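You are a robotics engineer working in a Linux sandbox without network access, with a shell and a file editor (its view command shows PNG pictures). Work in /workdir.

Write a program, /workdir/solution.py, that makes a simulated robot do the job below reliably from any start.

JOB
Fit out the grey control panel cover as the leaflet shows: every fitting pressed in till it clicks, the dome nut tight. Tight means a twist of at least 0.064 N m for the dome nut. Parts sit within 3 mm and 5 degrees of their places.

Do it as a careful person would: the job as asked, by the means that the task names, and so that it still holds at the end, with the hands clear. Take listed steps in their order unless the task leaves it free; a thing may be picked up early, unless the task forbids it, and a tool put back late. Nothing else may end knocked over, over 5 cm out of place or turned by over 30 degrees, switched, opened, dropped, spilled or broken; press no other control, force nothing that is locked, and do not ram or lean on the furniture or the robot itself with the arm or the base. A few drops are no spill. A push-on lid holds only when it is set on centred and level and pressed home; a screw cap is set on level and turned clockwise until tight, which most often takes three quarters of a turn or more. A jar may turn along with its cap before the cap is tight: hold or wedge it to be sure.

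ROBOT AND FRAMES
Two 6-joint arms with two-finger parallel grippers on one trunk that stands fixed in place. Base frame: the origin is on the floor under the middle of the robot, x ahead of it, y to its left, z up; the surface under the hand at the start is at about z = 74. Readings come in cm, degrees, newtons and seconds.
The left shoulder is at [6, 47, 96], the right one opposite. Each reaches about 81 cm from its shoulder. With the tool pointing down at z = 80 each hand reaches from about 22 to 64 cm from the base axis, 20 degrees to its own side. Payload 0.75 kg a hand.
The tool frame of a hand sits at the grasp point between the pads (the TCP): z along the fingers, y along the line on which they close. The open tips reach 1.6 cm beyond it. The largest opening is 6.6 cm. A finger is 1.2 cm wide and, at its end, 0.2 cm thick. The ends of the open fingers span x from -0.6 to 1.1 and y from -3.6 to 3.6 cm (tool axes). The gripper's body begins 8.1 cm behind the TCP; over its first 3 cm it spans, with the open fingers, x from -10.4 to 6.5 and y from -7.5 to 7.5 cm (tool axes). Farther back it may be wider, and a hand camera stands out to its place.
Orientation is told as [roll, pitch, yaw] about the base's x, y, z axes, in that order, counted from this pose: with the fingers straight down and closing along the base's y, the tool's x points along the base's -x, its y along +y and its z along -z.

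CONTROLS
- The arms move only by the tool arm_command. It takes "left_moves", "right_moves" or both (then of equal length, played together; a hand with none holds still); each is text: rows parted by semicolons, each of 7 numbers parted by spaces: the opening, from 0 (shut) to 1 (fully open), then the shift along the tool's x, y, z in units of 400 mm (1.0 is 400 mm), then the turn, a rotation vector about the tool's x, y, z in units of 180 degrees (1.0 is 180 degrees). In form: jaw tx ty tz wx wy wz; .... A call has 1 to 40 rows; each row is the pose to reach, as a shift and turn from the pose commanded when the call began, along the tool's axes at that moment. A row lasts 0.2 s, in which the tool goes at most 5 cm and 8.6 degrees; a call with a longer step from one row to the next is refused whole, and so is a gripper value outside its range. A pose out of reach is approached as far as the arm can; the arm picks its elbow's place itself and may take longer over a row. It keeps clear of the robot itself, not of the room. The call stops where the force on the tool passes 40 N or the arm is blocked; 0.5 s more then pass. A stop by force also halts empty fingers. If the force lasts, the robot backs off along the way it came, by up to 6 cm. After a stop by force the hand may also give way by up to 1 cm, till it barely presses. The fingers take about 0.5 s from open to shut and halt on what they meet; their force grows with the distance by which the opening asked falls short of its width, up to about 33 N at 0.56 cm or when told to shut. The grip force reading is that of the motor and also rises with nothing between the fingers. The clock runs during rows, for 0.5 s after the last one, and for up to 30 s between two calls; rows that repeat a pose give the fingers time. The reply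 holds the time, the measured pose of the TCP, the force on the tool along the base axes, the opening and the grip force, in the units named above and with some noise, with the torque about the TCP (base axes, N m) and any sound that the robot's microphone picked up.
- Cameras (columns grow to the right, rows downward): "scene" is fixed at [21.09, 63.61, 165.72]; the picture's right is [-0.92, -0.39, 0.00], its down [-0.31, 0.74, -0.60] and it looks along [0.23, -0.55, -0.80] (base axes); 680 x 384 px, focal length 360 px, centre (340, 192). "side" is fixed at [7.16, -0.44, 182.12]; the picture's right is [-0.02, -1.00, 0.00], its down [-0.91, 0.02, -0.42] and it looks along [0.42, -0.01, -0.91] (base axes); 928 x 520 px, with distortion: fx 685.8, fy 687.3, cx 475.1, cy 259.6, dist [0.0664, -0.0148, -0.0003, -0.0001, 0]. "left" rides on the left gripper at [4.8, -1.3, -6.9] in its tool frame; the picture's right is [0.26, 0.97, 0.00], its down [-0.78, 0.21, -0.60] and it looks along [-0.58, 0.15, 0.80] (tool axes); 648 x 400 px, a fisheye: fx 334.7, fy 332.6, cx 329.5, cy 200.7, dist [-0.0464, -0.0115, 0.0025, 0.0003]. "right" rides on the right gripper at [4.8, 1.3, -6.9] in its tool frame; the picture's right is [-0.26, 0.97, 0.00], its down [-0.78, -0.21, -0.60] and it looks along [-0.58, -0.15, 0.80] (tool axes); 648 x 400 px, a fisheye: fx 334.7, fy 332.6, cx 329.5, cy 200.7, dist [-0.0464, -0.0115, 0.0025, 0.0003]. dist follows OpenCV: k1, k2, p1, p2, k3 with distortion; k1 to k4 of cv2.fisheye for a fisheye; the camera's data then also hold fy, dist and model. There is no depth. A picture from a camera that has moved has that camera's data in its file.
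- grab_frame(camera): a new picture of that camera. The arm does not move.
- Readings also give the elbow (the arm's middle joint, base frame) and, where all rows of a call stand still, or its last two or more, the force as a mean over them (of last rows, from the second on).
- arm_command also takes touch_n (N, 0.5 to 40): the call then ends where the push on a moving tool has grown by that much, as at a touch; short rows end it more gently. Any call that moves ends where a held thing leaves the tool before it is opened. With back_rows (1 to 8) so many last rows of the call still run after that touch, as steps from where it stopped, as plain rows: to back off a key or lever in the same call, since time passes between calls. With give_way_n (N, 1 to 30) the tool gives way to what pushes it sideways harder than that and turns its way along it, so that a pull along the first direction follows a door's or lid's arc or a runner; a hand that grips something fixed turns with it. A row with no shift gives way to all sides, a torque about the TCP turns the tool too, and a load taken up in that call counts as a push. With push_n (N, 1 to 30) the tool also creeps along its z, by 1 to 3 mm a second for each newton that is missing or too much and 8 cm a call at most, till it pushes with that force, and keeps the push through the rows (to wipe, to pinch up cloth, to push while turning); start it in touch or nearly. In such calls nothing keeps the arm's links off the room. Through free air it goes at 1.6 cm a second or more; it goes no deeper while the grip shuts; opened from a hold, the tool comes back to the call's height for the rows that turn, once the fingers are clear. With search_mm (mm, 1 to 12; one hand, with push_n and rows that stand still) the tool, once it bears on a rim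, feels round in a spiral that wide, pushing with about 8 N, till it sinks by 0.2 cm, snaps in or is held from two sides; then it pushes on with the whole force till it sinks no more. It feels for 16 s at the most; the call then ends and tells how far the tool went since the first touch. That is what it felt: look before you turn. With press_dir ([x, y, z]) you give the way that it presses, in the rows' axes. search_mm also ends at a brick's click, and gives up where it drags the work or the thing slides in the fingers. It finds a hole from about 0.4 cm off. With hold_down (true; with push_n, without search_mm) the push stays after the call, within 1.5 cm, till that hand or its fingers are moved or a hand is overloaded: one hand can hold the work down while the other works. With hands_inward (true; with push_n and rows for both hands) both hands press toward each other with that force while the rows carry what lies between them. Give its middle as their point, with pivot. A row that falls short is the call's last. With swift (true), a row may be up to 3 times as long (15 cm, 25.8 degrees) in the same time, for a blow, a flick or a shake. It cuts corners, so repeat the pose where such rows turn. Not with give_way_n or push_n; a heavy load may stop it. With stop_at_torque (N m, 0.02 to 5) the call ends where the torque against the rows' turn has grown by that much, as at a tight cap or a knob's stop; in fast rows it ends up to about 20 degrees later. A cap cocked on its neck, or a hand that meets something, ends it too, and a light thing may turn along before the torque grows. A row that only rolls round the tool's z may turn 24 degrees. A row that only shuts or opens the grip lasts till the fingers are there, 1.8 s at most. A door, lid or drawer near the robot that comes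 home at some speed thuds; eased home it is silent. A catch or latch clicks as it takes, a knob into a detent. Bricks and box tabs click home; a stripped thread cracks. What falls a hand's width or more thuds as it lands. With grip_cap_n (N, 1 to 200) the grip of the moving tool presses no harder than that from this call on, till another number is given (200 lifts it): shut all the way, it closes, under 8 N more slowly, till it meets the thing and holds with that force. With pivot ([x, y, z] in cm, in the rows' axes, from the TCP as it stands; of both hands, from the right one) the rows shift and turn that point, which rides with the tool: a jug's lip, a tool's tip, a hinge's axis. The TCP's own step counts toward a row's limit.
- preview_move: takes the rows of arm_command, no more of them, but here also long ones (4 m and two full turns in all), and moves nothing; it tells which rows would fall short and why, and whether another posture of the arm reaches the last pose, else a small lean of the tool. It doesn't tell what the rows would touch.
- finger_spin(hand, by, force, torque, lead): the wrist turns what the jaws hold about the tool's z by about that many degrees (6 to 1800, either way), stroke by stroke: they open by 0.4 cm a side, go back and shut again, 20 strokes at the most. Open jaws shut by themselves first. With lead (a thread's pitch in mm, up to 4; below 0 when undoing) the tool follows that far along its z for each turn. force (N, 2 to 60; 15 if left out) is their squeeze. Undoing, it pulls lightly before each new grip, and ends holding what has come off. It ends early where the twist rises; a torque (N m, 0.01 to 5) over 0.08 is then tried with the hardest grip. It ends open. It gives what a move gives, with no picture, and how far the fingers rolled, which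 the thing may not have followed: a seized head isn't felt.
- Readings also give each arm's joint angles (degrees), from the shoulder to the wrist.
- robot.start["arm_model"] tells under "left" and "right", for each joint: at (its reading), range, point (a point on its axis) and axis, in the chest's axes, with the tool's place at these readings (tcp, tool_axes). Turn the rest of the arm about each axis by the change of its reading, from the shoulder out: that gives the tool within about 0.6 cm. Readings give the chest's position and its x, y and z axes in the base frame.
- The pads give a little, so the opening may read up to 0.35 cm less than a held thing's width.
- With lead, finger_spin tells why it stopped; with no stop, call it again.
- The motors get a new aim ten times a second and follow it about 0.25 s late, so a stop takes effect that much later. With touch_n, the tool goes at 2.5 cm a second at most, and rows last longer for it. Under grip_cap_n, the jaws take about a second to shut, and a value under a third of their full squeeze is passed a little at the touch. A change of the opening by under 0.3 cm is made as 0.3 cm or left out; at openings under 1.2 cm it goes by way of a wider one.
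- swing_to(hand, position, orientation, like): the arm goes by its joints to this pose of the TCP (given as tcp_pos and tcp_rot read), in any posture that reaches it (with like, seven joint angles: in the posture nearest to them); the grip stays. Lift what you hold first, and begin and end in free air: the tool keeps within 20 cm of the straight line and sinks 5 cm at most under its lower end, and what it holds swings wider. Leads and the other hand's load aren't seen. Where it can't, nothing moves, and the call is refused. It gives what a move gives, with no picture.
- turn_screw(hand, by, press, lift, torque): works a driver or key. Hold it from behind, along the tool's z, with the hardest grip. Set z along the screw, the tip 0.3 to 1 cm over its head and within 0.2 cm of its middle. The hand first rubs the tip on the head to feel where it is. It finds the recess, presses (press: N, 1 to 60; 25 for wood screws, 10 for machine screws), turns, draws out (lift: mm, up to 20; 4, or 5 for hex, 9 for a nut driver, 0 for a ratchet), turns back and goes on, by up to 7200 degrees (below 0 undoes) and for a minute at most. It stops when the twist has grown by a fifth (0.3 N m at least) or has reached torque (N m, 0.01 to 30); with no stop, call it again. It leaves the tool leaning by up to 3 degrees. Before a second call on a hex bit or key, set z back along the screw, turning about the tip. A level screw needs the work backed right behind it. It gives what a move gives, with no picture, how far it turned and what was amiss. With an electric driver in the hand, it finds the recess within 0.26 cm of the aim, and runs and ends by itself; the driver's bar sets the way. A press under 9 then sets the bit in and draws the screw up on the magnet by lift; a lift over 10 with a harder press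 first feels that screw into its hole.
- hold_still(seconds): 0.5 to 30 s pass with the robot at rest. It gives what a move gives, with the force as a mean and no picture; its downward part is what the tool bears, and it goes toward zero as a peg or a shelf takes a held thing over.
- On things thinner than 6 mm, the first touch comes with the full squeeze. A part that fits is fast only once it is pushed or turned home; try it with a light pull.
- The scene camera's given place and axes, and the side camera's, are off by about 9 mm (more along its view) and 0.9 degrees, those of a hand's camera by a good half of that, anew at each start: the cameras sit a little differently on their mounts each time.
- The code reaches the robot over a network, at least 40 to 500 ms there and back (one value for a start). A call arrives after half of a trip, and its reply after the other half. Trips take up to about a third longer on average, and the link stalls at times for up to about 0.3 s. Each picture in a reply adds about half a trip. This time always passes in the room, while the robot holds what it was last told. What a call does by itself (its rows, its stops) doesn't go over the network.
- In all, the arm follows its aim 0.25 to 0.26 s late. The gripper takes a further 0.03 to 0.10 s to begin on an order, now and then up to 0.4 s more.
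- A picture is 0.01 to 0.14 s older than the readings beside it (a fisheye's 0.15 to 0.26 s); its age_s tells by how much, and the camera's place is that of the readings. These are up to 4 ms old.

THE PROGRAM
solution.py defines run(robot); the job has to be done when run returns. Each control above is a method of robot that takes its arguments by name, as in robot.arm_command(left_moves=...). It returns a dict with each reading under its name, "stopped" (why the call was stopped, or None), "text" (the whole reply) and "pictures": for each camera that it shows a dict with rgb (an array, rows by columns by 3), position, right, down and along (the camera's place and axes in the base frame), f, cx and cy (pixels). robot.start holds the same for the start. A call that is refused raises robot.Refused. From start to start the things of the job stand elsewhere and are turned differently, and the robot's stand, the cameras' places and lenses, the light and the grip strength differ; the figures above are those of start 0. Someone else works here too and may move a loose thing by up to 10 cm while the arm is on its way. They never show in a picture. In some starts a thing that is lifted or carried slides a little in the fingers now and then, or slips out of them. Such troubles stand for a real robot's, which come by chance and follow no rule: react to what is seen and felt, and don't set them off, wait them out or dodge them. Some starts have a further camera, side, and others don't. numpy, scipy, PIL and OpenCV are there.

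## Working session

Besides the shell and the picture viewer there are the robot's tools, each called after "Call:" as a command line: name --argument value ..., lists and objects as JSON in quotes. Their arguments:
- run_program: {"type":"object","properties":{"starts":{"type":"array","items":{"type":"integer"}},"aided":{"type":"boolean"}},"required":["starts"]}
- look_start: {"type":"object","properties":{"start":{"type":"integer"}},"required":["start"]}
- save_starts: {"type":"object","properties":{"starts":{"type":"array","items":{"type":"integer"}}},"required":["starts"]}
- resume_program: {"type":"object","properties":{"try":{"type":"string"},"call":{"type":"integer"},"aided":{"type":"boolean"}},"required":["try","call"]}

Start 0 reads:
time_s: 0.0
left_tcp_pos: [28.59, 3.65, 106.56]
left_tcp_rot: [0.9, 0.5, -0.3]
left_ft_force: [0.4, -0.4, 2.0]
left_wrist_torque: [-0.03, 0.02, -0.03]
left_gripper_width: 6.59
left_grasp_force: 0.0
left_joint angles: [62.5, 30.2, 0.0, 45.1, 0.0, 105.8, 62.2]
left_elbow: [15.31, 29.1, 118.9]
right_tcp_pos: [39.17, -33.28, 110.57]
right_tcp_rot: [-0.2, 0.8, 0.1]
right_ft_force: [-0.2, -0.1, 0.1]
right_wrist_torque: [-0.03, 0.0, 0.02]
right_gripper_width: 6.59
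right_grasp_force: 0.0
right_joint angles: [22.4, 1.2, 0.0, 79.9, 0.1, 99.8, 22.3]
right_elbow: [12.1, -44.49, 125.9]
chest position: [-0.01, -0.02, 95.99]
chest axes: [[1.0, 0.0, 0.0], [0.0, 1.0, 0.0], [0.0, 0.0, 1.0]]
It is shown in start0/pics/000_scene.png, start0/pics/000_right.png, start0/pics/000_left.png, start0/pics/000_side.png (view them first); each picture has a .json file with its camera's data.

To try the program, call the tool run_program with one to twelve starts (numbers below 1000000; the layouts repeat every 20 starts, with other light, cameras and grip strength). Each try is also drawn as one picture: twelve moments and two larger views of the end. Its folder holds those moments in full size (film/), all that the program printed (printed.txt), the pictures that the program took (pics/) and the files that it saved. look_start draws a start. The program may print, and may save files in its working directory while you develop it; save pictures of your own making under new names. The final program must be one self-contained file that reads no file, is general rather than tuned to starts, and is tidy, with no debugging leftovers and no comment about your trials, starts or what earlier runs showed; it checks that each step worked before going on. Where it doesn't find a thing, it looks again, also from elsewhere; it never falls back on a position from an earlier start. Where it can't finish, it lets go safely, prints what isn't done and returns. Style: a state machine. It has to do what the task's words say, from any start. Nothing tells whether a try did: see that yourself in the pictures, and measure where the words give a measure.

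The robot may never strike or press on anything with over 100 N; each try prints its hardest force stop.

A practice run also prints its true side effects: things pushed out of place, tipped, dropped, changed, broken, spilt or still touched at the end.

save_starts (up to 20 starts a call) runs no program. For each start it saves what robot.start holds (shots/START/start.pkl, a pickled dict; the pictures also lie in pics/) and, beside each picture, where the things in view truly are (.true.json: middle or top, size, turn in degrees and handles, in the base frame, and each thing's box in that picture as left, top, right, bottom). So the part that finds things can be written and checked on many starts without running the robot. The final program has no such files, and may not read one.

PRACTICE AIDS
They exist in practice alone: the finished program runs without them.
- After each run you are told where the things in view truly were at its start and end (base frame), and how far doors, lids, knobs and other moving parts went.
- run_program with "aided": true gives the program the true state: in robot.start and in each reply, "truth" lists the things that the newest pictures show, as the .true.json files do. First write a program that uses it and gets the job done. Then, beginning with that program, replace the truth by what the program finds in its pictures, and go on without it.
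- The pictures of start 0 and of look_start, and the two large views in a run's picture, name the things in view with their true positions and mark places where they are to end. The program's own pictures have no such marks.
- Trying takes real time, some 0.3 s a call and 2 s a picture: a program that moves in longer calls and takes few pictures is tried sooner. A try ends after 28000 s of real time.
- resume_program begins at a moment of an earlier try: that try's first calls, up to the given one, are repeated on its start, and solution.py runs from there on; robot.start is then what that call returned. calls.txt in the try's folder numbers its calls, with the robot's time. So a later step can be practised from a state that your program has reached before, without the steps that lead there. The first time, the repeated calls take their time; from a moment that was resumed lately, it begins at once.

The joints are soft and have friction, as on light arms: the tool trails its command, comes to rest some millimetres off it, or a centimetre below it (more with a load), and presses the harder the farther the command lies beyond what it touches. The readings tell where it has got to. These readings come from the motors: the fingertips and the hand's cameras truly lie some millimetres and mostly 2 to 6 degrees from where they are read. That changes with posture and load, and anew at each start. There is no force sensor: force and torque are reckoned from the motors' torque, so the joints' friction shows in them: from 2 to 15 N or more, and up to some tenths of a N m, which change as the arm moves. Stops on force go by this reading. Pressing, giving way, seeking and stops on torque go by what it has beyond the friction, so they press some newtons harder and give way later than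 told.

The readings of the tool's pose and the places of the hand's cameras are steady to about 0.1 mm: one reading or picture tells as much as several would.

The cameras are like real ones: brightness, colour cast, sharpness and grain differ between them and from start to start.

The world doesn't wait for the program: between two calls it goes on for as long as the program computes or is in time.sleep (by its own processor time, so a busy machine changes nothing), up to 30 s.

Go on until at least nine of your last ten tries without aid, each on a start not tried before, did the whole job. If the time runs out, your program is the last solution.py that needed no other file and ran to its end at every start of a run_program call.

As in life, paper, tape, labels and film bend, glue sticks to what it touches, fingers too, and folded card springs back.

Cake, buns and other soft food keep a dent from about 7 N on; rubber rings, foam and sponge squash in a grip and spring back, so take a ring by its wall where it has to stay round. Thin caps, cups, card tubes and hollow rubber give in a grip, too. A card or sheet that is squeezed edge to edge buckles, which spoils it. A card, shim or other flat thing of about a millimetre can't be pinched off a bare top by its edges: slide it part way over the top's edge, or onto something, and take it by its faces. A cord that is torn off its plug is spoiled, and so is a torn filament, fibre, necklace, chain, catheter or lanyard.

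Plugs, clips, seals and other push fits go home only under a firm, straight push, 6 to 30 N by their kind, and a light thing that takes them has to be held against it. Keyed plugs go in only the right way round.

```bash
cd /workdir; ls -laR . | head -50; cat start0/pics/*.json | head -150; nproc; free -g; python3 -V; python3 -c "import cv2, scipy, numpy; print(cv2.__version__, scipy.__version__, numpy.__version__)"
```

```text
.:
total 16
drwxr-xr-x  4 agent agent 4096 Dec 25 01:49 .
drwxr-xr-x 22 root  root  4096 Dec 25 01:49 ..
drwxr-xr-x  2 agent agent 4096 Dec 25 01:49 pics
drwxr-xr-x  3 agent agent 4096 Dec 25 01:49 start0

./pics:
total 8
drwxr-xr-x 2 agent agent 4096 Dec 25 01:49 .
drwxr-xr-x 4 agent agent 4096 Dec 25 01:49 ..

./start0:
total 12
drwxr-xr-x 3 agent agent 4096 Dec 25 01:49 .
drwxr-xr-x 4 agent agent 4096 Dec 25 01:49 ..
drwxr-xr-x 2 agent agent 4096 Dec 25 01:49 pics

./start0/pics:
total 1740
drwxr-xr-x 2 agent agent   4096 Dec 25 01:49 .
drwxr-xr-x 3 agent agent   4096 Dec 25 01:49 ..
-rw-r--r-- 1 agent agent    271 Jan  1  1970 000_left.json
-rw-r--r-- 1 agent agent 326366 Jan  1  1970 000_left.png
-rw-r--r-- 1 agent agent    275 Jan  1  1970 000_right.json
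-rw-r--r-- 1 agent agent 324561 Jan  1  1970 000_right.png
-rw-r--r-- 1 agent agent    197 Jan  1  1970 000_scene.json
-rw-r--r-- 1 agent agent 410628 Jan  1  1970 000_scene.png
-rw-r--r-- 1 agent agent    275 Jan  1  1970 000_side.json
-rw-r--r-- 1 agent agent 685083 Jan  1  1970 000_side.png
{"position": [23.93, 2.31, 113.51], "right": [-0.2508, 0.9679, 0.0195], "down": [0.7816, 0.1906, 0.5939], "along": [0.571, 0.1642, -0.8043], "f": 334.7, "cx": 329.5, "cy": 200.7, "fy": 332.6, "dist": [-0.0464, -0.0115, 0.0025, 0.0003], "model": "fisheye", "age_s": 0.191}{"position": [34.47, -31.96, 117.49], "right": [0.2542, 0.9671, -0.0051], "down": [0.7845, -0.2031, 0.5859], "along": [0.5656, -0.153, -0.8104], "f": 334.7, "cx": 329.5, "cy": 200.7, "fy": 332.6, "dist": [-0.0464, -0.0115, 0.0025, 0.0003], "model": "fisheye", "age_s": 0.229}{"position": [21.09, 63.61, 165.72], "right": [-0.9218, -0.3877, 0.0], "down": [-0.3103, 0.7378, -0.5994], "along": [0.2324, -0.5525, -0.8004], "f": 360.3, "cx": 340.0, "cy": 192.0, "age_s": 0.057}{"position": [7.16, -0.44, 182.12], "right": [-0.021, -0.9998, 0.0], "down": [-0.9086, 0.0191, -0.4173], "along": [0.4172, -0.0088, -0.9088], "f": 685.8, "cx": 475.1, "cy": 259.6, "fy": 687.3, "dist": [0.0664, -0.0148, -0.0003, -0.0001, 0], "model": "radial", "age_s": 0.063}2
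               total        used        free      shared  buff/cache   available
Mem:               3           0           3           0           0           3
Swap:              0           0           0
Python 3.13.15
4.12.0 1.16.1 2.3.5
```

View /workdir/start0/pics/000_scene.png

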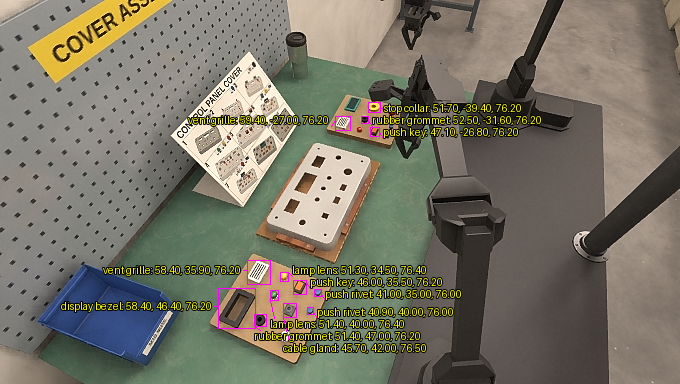

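View /workdir/start0/pics/000_side.png

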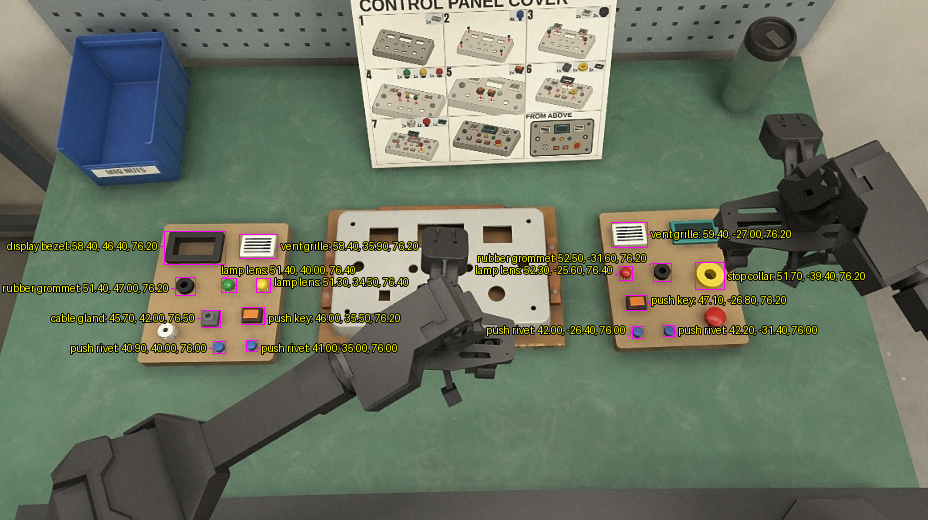

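View /workdir/start0/pics/000_left.png

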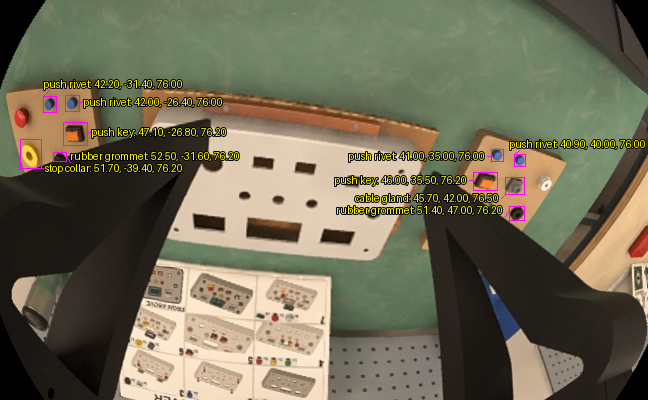

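View /workdir/start0/pics/000_right.png

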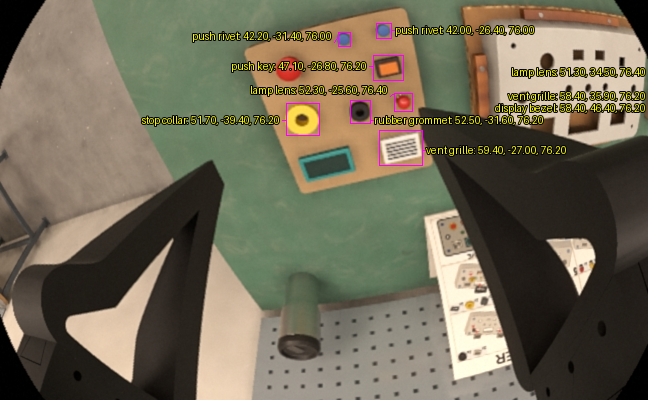

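Call:
save_starts --starts '[0,1,2,3,4,5,6,7,8,9,10,11,12,13,14,15,16,17,18,19]'

```text
shots/0: start.pkl, pics/000_scene.true.json, pics/000_right.true.json, pics/000_left.true.json, pics/000_side.true.json
shots/1: start.pkl, pics/000_scene.true.json, pics/000_right.true.json, pics/000_left.true.json, pics/000_side.true.json
shots/2: start.pkl, pics/000_scene.true.json, pics/000_right.true.json, pics/000_left.true.json, pics/000_side.true.json
shots/3: start.pkl, pics/000_scene.true.json, pics/000_right.true.json, pics/000_left.true.json, pics/000_side.true.json
shots/4: start.pkl, pics/000_scene.true.json, pics/000_right.true.json, pics/000_left.true.json, pics/000_side.true.json
shots/5: start.pkl, pics/000_scene.true.json, pics/000_right.true.json, pics/000_left.true.json, pics/000_side.true.json
shots/6: start.pkl, pics/000_scene.true.json, pics/000_right.true.json, pics/000_left.true.json, pics/000_side.true.json
shots/7: start.pkl, pics/000_scene.true.json, pics/000_right.true.json, pics/000_left.true.json, pics/000_side.true.json
shots/8: start.pkl, pics/000_scene.true.json, pics/000_right.true.json, pics/000_left.true.json, pics/000_side.true.json
shots/9: start.pkl, pics/000_scene.true.json, pics/000_right.true.json, pics/000_left.true.json, pics/000_side.true.json
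shots/10: start.pkl, pics/000_scene.true.json, pics/000_right.true.json, pics/000_left.true.json, pics/000_side.true.json
shots/11: start.pkl, pics/000_scene.true.json, pics/000_right.true.json, pics/000_left.true.json, pics/000_side.true.json
shots/12: start.pkl, pics/000_scene.true.json, pics/000_right.true.json, pics/000_left.true.json, pics/000_side.true.json
shots/13: start.pkl, pics/000_scene.true.json, pics/000_right.true.json, pics/000_left.true.json, pics/000_side.true.json
shots/14: start.pkl, pics/000_scene.true.json, pics/000_right.true.json, pics/000_left.true.json, pics/000_side.true.json
shots/15: start.pkl, pics/000_scene.true.json, pics/000_right.true.json, pics/000_left.true.json, pics/000_side.true.json
shots/16: start.pkl, pics/000_scene.true.json, pics/000_right.true.json, pics/000_left.true.json, pics/000_side.true.json
shots/17: start.pkl, pics/000_scene.true.json, pics/000_right.true.json, pics/000_left.true.json, pics/000_side.true.json
shots/18: start.pkl, pics/000_scene.true.json, pics/000_right.true.json, pics/000_left.true.json, pics/000_side.true.json
shots/19: start.pkl, pics/000_scene.true.json, pics/000_right.true.json, pics/000_left.true.json, pics/000_side.true.json
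```

Call:
look_start --start 1

```text
time_s: 0.0
left_tcp_pos: [28.35, 5.21, 105.26]
left_tcp_rot: [0.8, 0.4, -0.3]
left_ft_force: [-1.1, -0.5, -0.3]
left_wrist_torque: [0.08, 0.01, 0.0]
left_gripper_width: 6.6
left_grasp_force: 0.0
left_joint angles: [61.8, 24.9, 0.0, 56.4, 0.0, 99.6, 61.5]
left_elbow: [14.5, 31.09, 120.7]
right_tcp_pos: [42.97, -35.13, 105.89]
right_tcp_rot: [-0.3, 0.8, 0.0]
right_ft_force: [0.0, 0.1, 0.3]
right_wrist_torque: [0.01, 0.01, -0.03]
right_gripper_width: 6.6
right_grasp_force: 0.0
right_joint angles: [17.8, 6.2, 0.0, 82.5, 0.0, 92.2, 17.7]
right_elbow: [14.7, -44.2, 125.22]
chest position: [-0.0, -0.0, 96.02]
chest axes: [[1.0, 0.0, 0.0], [0.0, 1.0, 0.0], [0.0, 0.0, 1.0]]
pictures: runs/002_start1/pics/000_scene.png, runs/002_start1/pics/000_right.png, runs/002_start1/pics/000_left.png, runs/002_start1/pics/000_side.png
```

```bash
cd /workdir; ls shots/0 shots/0/pics; cat shots/0/pics/000_side.true.json; echo; python3 -c "
import pickle
s=pickle.load(open('shots/0/start.pkl','rb'))
for k,v in s.items():
    if k=='pictures':
        for c,p in v.items(): print(c,{a:(b.shape if hasattr(b,'shape') and b.ndim>1 else b) for a,b in p.items()})
    else: print(k,':',v)
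"
```

```text
shots/0:
pics
start.pkl

shots/0/pics:
000_left.json
000_left.png
000_left.true.json
000_right.json
000_right.png
000_right.true.json
000_scene.json
000_scene.png
000_scene.true.json
000_side.json
000_side.png
000_side.true.json
{"time_s": 0.0, "things": [{"name": "stop collar", "centre": [51.7, -39.4, 76.2], "size": [4.4, 4.4, 1.7], "yaw": -89.0, "tilt": 0, "foot_top_z": [75.4, 77.1], "box": [695, 262, 724, 289]}, {"name": "display bezel", "centre": [58.4, 46.4, 76.2], "size": [9.0, 5.6, 2.0], "yaw": -90.0, "tilt": 0, "foot_top_z": [75.2, 77.2], "box": [164, 231, 225, 264]}, {"name": "vent grille", "centre": [58.4, 35.9, 76.2], "size": [5.6, 4.0, 2.0], "yaw": -90.0, "tilt": 0, "foot_top_z": [75.2, 77.2], "box": [239, 234, 277, 258]}, {"name": "vent grille", "centre": [59.4, -27.0, 76.2], "size": [5.6, 4.0, 2.0], "yaw": -89.0, "tilt": 0, "foot_top_z": [75.2, 77.2], "box": [611, 222, 647, 247]}, {"name": "lamp lens", "centre": [52.3, -25.6, 76.4], "size": [2.1, 2.1, 2.8], "yaw": -89.0, "tilt": 0, "foot_top_z": [75.0, 77.8], "box": [619, 266, 632, 280]}, {"name": "lamp lens", "centre": [51.3, 34.5, 76.4], "size": [2.1, 2.1, 2.8], "yaw": -90.0, "tilt": 0, "foot_top_z": [75.0, 77.8], "box": [256, 278, 270, 292]}, {"name": "lamp lens", "centre": [51.4, 40.0, 76.4], "size": [2.1, 2.1, 2.8], "yaw": -90.0, "tilt": 0, "foot_top_z": [75.0, 77.8], "box": [221, 278, 236, 292]}, {"name": "push key", "centre": [46.0, 35.5, 76.2], "size": [3.2, 2.4, 2.7], "yaw": -90.0, "tilt": 0, "foot_top_z": [74.9, 77.5], "box": [241, 307, 264, 324]}, {"name": "push key", "centre": [47.1, -26.8, 76.2], "size": [3.2, 2.4, 2.7], "yaw": -89.0, "tilt": 0, "foot_top_z": [74.9, 77.5], "box": [625, 295, 647, 310]}, {"name": "rubber grommet", "centre": [51.4, 47.0, 76.2], "size": [2.7, 2.7, 1.9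], "yaw": -90.0, "tilt": 0, "foot_top_z": [75.3, 77.2], "box": [175, 277, 195, 295]}, {"name": "rubber grommet", "centre": [52.5, -31.6, 76.2], "size": [2.7, 2.7, 1.9], "yaw": -89.0, "tilt": 0, "foot_top_z": [75.3, 77.2], "box": [653, 263, 671, 281]}, {"name": "cable gland", "centre": [45.7, 42.0, 76.5], "size": [2.6, 2.6, 3.1], "yaw": -90.0, "tilt": 0, "foot_top_z": [75.0, 78.1], "box": [201, 310, 220, 327]}, {"name": "push rivet", "centre": [41.0, 35.0, 76.0], "size": [1.6, 1.6, 2.3], "yaw": -90.0, "tilt": 0, "foot_top_z": [74.9, 77.2], "box": [246, 340, 257, 351]}, {"name": "push rivet", "centre": [40.9, 40.0, 76.0], "size": [1.6, 1.6, 2.3], "yaw": -90.0, "tilt": 0, "foot_top_z": [74.9, 77.2], "box": [213, 341, 225, 353]}, {"name": "push rivet", "centre": [42.0, -26.4, 76.0], "size": [1.6, 1.6, 2.3], "yaw": -89.0, "tilt": 0, "foot_top_z": [74.9, 77.2], "box": [632, 326, 643, 338]}, {"name": "push rivet", "centre": [42.2, -31.4, 76.0], "size": [1.6, 1.6, 2.3], "yaw": -89.0, "tilt": 0, "foot_top_z": [74.9, 77.2], "box": [663, 325, 674, 336]}]}
stopped : None
text : time_s: 0.0
left_tcp_pos: [28.59, 3.65, 106.56]
left_tcp_rot: [0.9, 0.5, -0.3]
left_ft_force: [0.4, -0.4, 2.0]
left_wrist_torque: [-0.03, 0.02, -0.03]
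left_gripper_width: 6.59
left_grasp_force: 0.0
left_joint angles: [62.5, 30.2, 0.0, 45.1, 0.0, 105.8, 62.2]
left_elbow: [15.31, 29.1, 118.9]
right_tcp_pos: [39.17, -33.28, 110.57]
right_tcp_rot: [-0.2, 0.8, 0.1]
right_ft_force: [-0.2, -0.1, 0.1]
right_wrist_torque: [-0.03, 0.0, 0.02]
right_gripper_width: 6.59
right_grasp_force: 0.0
right_joint angles: [22.4, 1.2, 0.0, 79.9, 0.1, 99.8, 22.3]
right_elbow: [12.1, -44.49, 125.9]
chest position: [-0.01, -0.02, 95.99]
chest axes: [[1.0, 0.0, 0.0], [0.0, 1.0, 0.0], [0.0, 0.0, 1.0]]
time_s : 0.0
left_tcp_pos : [28.59, 3.65, 106.56]
left_tcp_rot : [0.9, 0.5, -0.3]
left_ft_force : [0.4, -0.4, 2.0]
left_wrist_torque : [-0.03, 0.02, -0.03]
left_gripper_width : 6.59
left_grasp_force : 0.0
left_joint angles : [62.5, 30.2, 0.0, 45.1, 0.0, 105.8, 62.2]
left_elbow : [15.31, 29.1, 118.9]
right_tcp_pos : [39.17, -33.28, 110.57]
right_tcp_rot : [-0.2, 0.8, 0.1]
right_ft_force : [-0.2, -0.1, 0.1]
right_wrist_torque : [-0.03, 0.0, 0.02]
right_gripper_width : 6.59
right_grasp_force : 0.0
right_joint angles : [22.4, 1.2, 0.0, 79.9, 0.1, 99.8, 22.3]
right_elbow : [12.1, -44.49, 125.9]
chest position : [-0.01, -0.02, 95.99]
chest axes : [[1.0, 0.0, 0.0], [0.0, 1.0, 0.0], [0.0, 0.0, 1.0]]
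scene {'position': array([ 21.09,  63.61, 165.72]), 'right': array([-0.9218, -0.3877,  0.    ]), 'down': array([-0.3103,  0.7378, -0.5994]), 'along': array([ 0.2324, -0.5525, -0.8004]), 'f': 360.3, 'cx': 340.0, 'cy': 192.0, 'age_s': 0.057, 'rgb': (384, 680, 3)}
right {'position': array([ 34.47, -31.96, 117.49]), 'right': array([ 0.2542,  0.9671, -0.0051]), 'down': array([ 0.7845, -0.2031,  0.5859]), 'along': array([ 0.5656, -0.153 , -0.8104]), 'f': 334.7, 'cx': 329.5, 'cy': 200.7, 'fy': 332.6, 'dist': array([-0.0464, -0.0115,  0.0025,  0.0003]), 'model': 'fisheye', 'age_s': 0.229, 'rgb': (400, 648, 3)}
left {'position': array([ 23.93,   2.31, 113.51]), 'right': array([-0.2508,  0.9679,  0.0195]), 'down': array([0.7816, 0.1906, 0.5939]), 'along': array([ 0.571 ,  0.1642, -0.8043]), 'f': 334.7, 'cx': 329.5, 'cy': 200.7, 'fy': 332.6, 'dist': array([-0.0464, -0.0115,  0.0025,  0.0003]), 'model': 'fisheye', 'age_s': 0.191, 'rgb': (400, 648, 3)}
side {'position': array([  7.16,  -0.44, 182.12]), 'right': array([-0.021 , -0.9998,  0.    ]), 'down': array([-0.9086,  0.0191, -0.4173]), 'along': array([ 0.4172, -0.0088, -0.9088]), 'f': 685.8, 'cx': 475.1, 'cy': 259.6, 'fy': 687.3, 'dist': array([ 0.0664, -0.0148, -0.0003, -0.0001,  0.    ]), 'model': 'radial', 'age_s': 0.063, 'rgb': (520, 928, 3)}
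arm_model : {'left': {'at': [62.47, 30.17, 0.0, 45.13, 0.02, 105.75, 62.16], 'range': [[-175.0, 175.0], [-104.0, 70.0], [0.0, 0.0], [2.0, 178.0], [-175.0, 175.0], [-105.0, 126.0], [-175.0, 175.0]], 'point': [[6.0, 47.0, -4.81], [6.0, 47.0, 0.0], [6.0, 47.0, 0.0], [15.35, 29.06, 22.94], [24.29, 11.91, 28.01], [28.76, 3.33, 30.55], [28.67, 3.5, 20.08]], 'axis': [[0.0, 0.0, -1.0], [0.8868, 0.4622, 0.0], [0.0, 0.0, 0.0], [0.8868, 0.4622, 0.0], [-0.4471, 0.8578, -0.2536], [0.8868, 0.4621, -0.0004], [0.0089, -0.0162, 0.9998]], 'slides': [False, False, False, False, False, False, False], 'tcp': [28.59, 3.65, 10.58], 'tool_axes': [[-1.0, 0.0047, 0.0082], [0.0049, 0.9999, 0.0162], [-0.0081, 0.0162, -0.9998]]}, 'right': {'at': [22.4, 1.15, 0.0, 79.89, 0.14, 99.83, 22.26], 'range': [[-175.0, 175.0], [-104.0, 70.0], [0.0, 0.0], [2.0, 178.0], [-175.0, 175.0], [-105.0, 126.0], [-175.0, 175.0]], 'point': [[6.0, -47.0, -4.8], [6.0, -47.0, 0.0], [6.0, -47.0, 0.0], [12.06, -44.5, 29.87], [30.33, -36.97, 32.99], [39.46, -33.21, 34.55], [39.3, -33.24, 24.07]], 'axis': [[0.0, 0.0, 1.0], [-0.3811, 0.9245, 0.0], [0.0, 0.0, 0.0], [-0.3811, 0.9245, 0.0], [0.9132, 0.3764, 0.1558], [-0.3815, 0.9244, 0.0025], [-0.0149, -0.0035, -0.9999]], 'slides': [False, False, False, False, False, False, False], 'tcp': [39.17, -33.28, 14.57], 'tool_axes': [[-0.9999, -0.0021, 0.0141], [-0.0022, 1.0, -0.0034], [-0.0141, -0.0035, -0.9999]]}}
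```

View /workdir/runs/002_start1/pics/000_side.png

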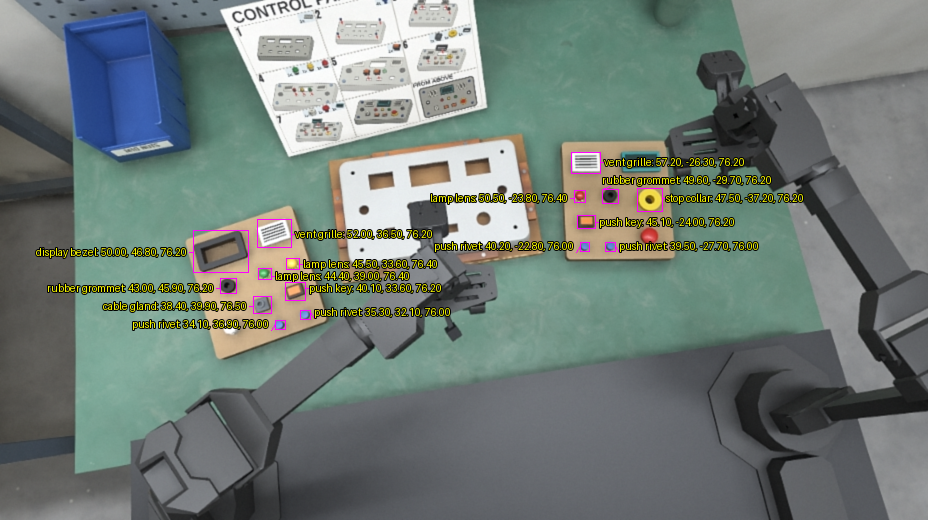

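```bash
cd /workdir; mkdir -p v; python3 -c "
import pickle,cv2,numpy as np
ims=[]
for i in range(20):
    s=pickle.load(open(f'shots/{i}/start.pkl','rb'))
    print(i, list(s['pictures'].keys()), s['left_tcp_pos'], s['right_tcp_pos'], [ (c,p['rgb'].shape, round(p['f'],1)) for c,p in s['pictures'].items()], s['pictures']['scene']['position'], s['pictures']['side']['position'] if 'side' in s['pictures'] else None)
    im=s['pictures']['side']['rgb'] if 'side' in s['pictures'] else s['pictures']['scene']['rgb']
    im=cv2.resize(im,(464,260),interpolation=cv2.INTER_AREA).copy()
    cv2.putText(im,str(i),(5,20),0,0.7,(255,0,0),2)
    ims.append(im)
M=np.vstack([np.hstack(ims[r*4:r*4+4]) for r in range(5)])
cv2.imwrite('v/all_side.png',M[:,:,::-1])
s=pickle.load(open(f'shots/0/start.pkl','rb'))
im=s['pictures']['side']['rgb'][0:175,345:615]
cv2.imwrite('v/leaf.png',cv2.resize(im,None,fx=6,fy=6,interpolation=cv2.INTER_CUBIC)[:,:,::-1])
"
```

```text
0 ['scene', 'right', 'left', 'side'] [28.59, 3.65, 106.56] [39.17, -33.28, 110.57] [('scene', (384, 680, 3), 360.3), ('right', (400, 648, 3), 334.7), ('left', (400, 648, 3), 334.7), ('side', (520, 928, 3), 685.8)] [ 21.09  63.61 165.72] [  7.16  -0.44 182.12]
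1 ['scene', 'right', 'left', 'side'] [28.35, 5.21, 105.26] [42.97, -35.13, 105.89] [('scene', (384, 680, 3), 527.5), ('right', (400, 648, 3), 334.7), ('left', (400, 648, 3), 334.7), ('side', (520, 928, 3), 586.8)] [  24.77 -108.97  156.95] [ 16.39   3.16 187.48]
2 ['scene', 'right', 'left', 'side'] [35.02, 3.13, 98.38] [37.51, -26.61, 101.59] [('scene', (384, 680, 3), 483.3), ('right', (400, 648, 3), 334.7), ('left', (400, 648, 3), 334.7), ('side', (520, 928, 3), 685.8)] [ 18.39  16.65 183.55] [ 72.98  -9.47 218.34]
3 ['scene', 'right', 'left', 'side'] [34.97, 4.0, 98.38] [34.85, -23.0, 106.36] [('scene', (384, 680, 3), 378.8), ('right', (400, 648, 3), 334.7), ('left', (400, 648, 3), 334.7), ('side', (520, 928, 3), 685.8)] [ 78.97  54.53 166.96] [ 21.51  12.32 186.24]
4 ['scene', 'right', 'left', 'side'] [28.33, 5.46, 105.04] [42.05, -33.68, 107.49] [('scene', (384, 680, 3), 427.9), ('right', (400, 648, 3), 334.7), ('left', (400, 648, 3), 334.7), ('side', (520, 928, 3), 570.5)] [ 32.06 -65.38 157.35] [ 26.85  -4.47 187.1 ]
5 ['scene', 'right', 'left', 'side'] [28.76, 1.76, 104.44] [36.3, -37.1, 105.83] [('scene', (384, 680, 3), 498.6), ('right', (400, 648, 3), 334.7), ('left', (400, 648, 3), 334.7), ('side', (520, 928, 3), 685.8)] [ 29.27  91.98 185.1 ] [ 23.8    2.75 185.81]
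6 ['scene', 'right', 'left', 'side'] [28.47, 4.77, 106.05] [37.51, -32.11, 108.18] [('scene', (384, 680, 3), 377.6), ('right', (400, 648, 3), 334.7), ('left', (400, 648, 3), 334.7), ('side', (520, 928, 3), 685.8)] [ 31.36  82.49 149.98] [ 13.6   14.57 183.72]
7 ['scene', 'right', 'left', 'side'] [34.46, 7.43, 98.49] [37.19, -28.67, 106.99] [('scene', (384, 680, 3), 429.6), ('right', (400, 648, 3), 334.7), ('left', (400, 648, 3), 334.7), ('side', (520, 928, 3), 685.8)] [ 27.85  85.89 139.55] [ 23.61  16.05 186.76]
8 ['scene', 'right', 'left', 'side'] [38.08, 63.53, 97.8] [36.02, -32.21, 101.49] [('scene', (384, 680, 3), 527.5), ('right', (400, 648, 3), 334.7), ('left', (400, 648, 3), 334.7), ('side', (520, 928, 3), 685.8)] [ -4.99 -71.01 190.74] [ 20.83   5.35 192.59]
9 ['scene', 'right', 'left', 'side'] [34.81, 5.2, 98.47] [32.45, -26.29, 107.76] [('scene', (384, 680, 3), 527.5), ('right', (400, 648, 3), 334.7), ('left', (400, 648, 3), 334.7), ('side', (520, 928, 3), 685.8)] [-30.65  60.75 189.27] [ 60.9    1.45 192.24]
10 ['scene', 'right', 'left', 'side'] [35.12, 1.96, 98.43] [34.09, -24.08, 110.02] [('scene', (384, 680, 3), 527.5), ('right', (400, 648, 3), 334.7), ('left', (400, 648, 3), 334.7), ('side', (520, 928, 3), 650.0)] [ 15.83  21.2  192.28] [ 75.02  17.24 192.26]
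11 ['scene', 'right', 'left', 'side'] [28.75, 1.81, 104.44] [35.14, -29.87, 105.54] [('scene', (384, 680, 3), 371.9), ('right', (400, 648, 3), 334.7), ('left', (400, 648, 3), 334.7), ('side', (520, 928, 3), 685.8)] [ 30.7   82.87 147.21] [ 14.86   6.78 183.83]
12 ['scene', 'right', 'left', 'side'] [34.53, 6.66, 103.08] [31.17, -27.86, 110.24] [('scene', (384, 680, 3), 447.6), ('right', (400, 648, 3), 334.7), ('left', (400, 648, 3), 334.7), ('side', (520, 928, 3), 635.1)] [ 33.06  83.1  143.19] [ 18.38  21.69 183.29]
13 ['scene', 'right', 'left', 'side'] [34.48, 7.09, 98.54] [39.04, -29.97, 103.74] [('scene', (384, 680, 3), 527.5), ('right', (400, 648, 3), 334.7), ('left', (400, 648, 3), 334.7), ('side', (520, 928, 3), 666.9)] [-18.52 -37.98 152.42] [ 54.83  -4.21 190.71]
14 ['scene', 'right', 'left', 'side'] [34.78, 5.09, 98.41] [32.15, -26.71, 110.14] [('scene', (384, 680, 3), 406.6), ('right', (400, 648, 3), 334.7), ('left', (400, 648, 3), 334.7), ('side', (520, 928, 3), 671.5)] [ 18.64  82.88 143.22] [  7.76  31.1  216.08]
15 ['scene', 'right', 'left', 'side'] [38.6, 62.52, 97.43] [38.49, -38.72, 103.14] [('scene', (384, 680, 3), 527.5), ('right', (400, 648, 3), 334.7), ('left', (400, 648, 3), 334.7), ('side', (520, 928, 3), 685.8)] [1.0000e-02 5.6900e+01 1.7333e+02] [ 20.14  -1.29 193.54]
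16 ['scene', 'right', 'left', 'side'] [37.45, 64.93, 100.26] [39.91, -30.05, 101.63] [('scene', (384, 680, 3), 479.6), ('right', (400, 648, 3), 334.7), ('left', (400, 648, 3), 334.7), ('side', (520, 928, 3), 630.2)] [ -0.85  56.23 171.1 ] [ 24.56   5.14 191.69]
17 ['scene', 'right', 'left', 'side'] [35.01, 3.79, 98.46] [34.19, -23.97, 109.61] [('scene', (384, 680, 3), 527.5), ('right', (400, 648, 3), 334.7), ('left', (400, 648, 3), 334.7), ('side', (520, 928, 3), 685.8)] [  1.53 -46.61 172.16] [ 20.66  11.38 194.1 ]
18 ['scene', 'right', 'left', 'side'] [38.65, 62.46, 97.75] [37.22, -26.9, 103.89] [('scene', (384, 680, 3), 488.5), ('right', (400, 648, 3), 334.7), ('left', (400, 648, 3), 334.7), ('side', (520, 928, 3), 473.8)] [ -1.65  54.23 170.6 ] [ 60.22   8.84 192.56]
19 ['scene', 'right', 'left', 'side'] [28.32, 5.35, 104.95] [39.56, -29.18, 106.76] [('scene', (384, 680, 3), 356.6), ('right', (400, 648, 3), 334.7), ('left', (400, 648, 3), 334.7), ('side', (520, 928, 3), 685.8)] [ 27.15 -54.81 168.05] [ 14.13  16.44 185.08]
```

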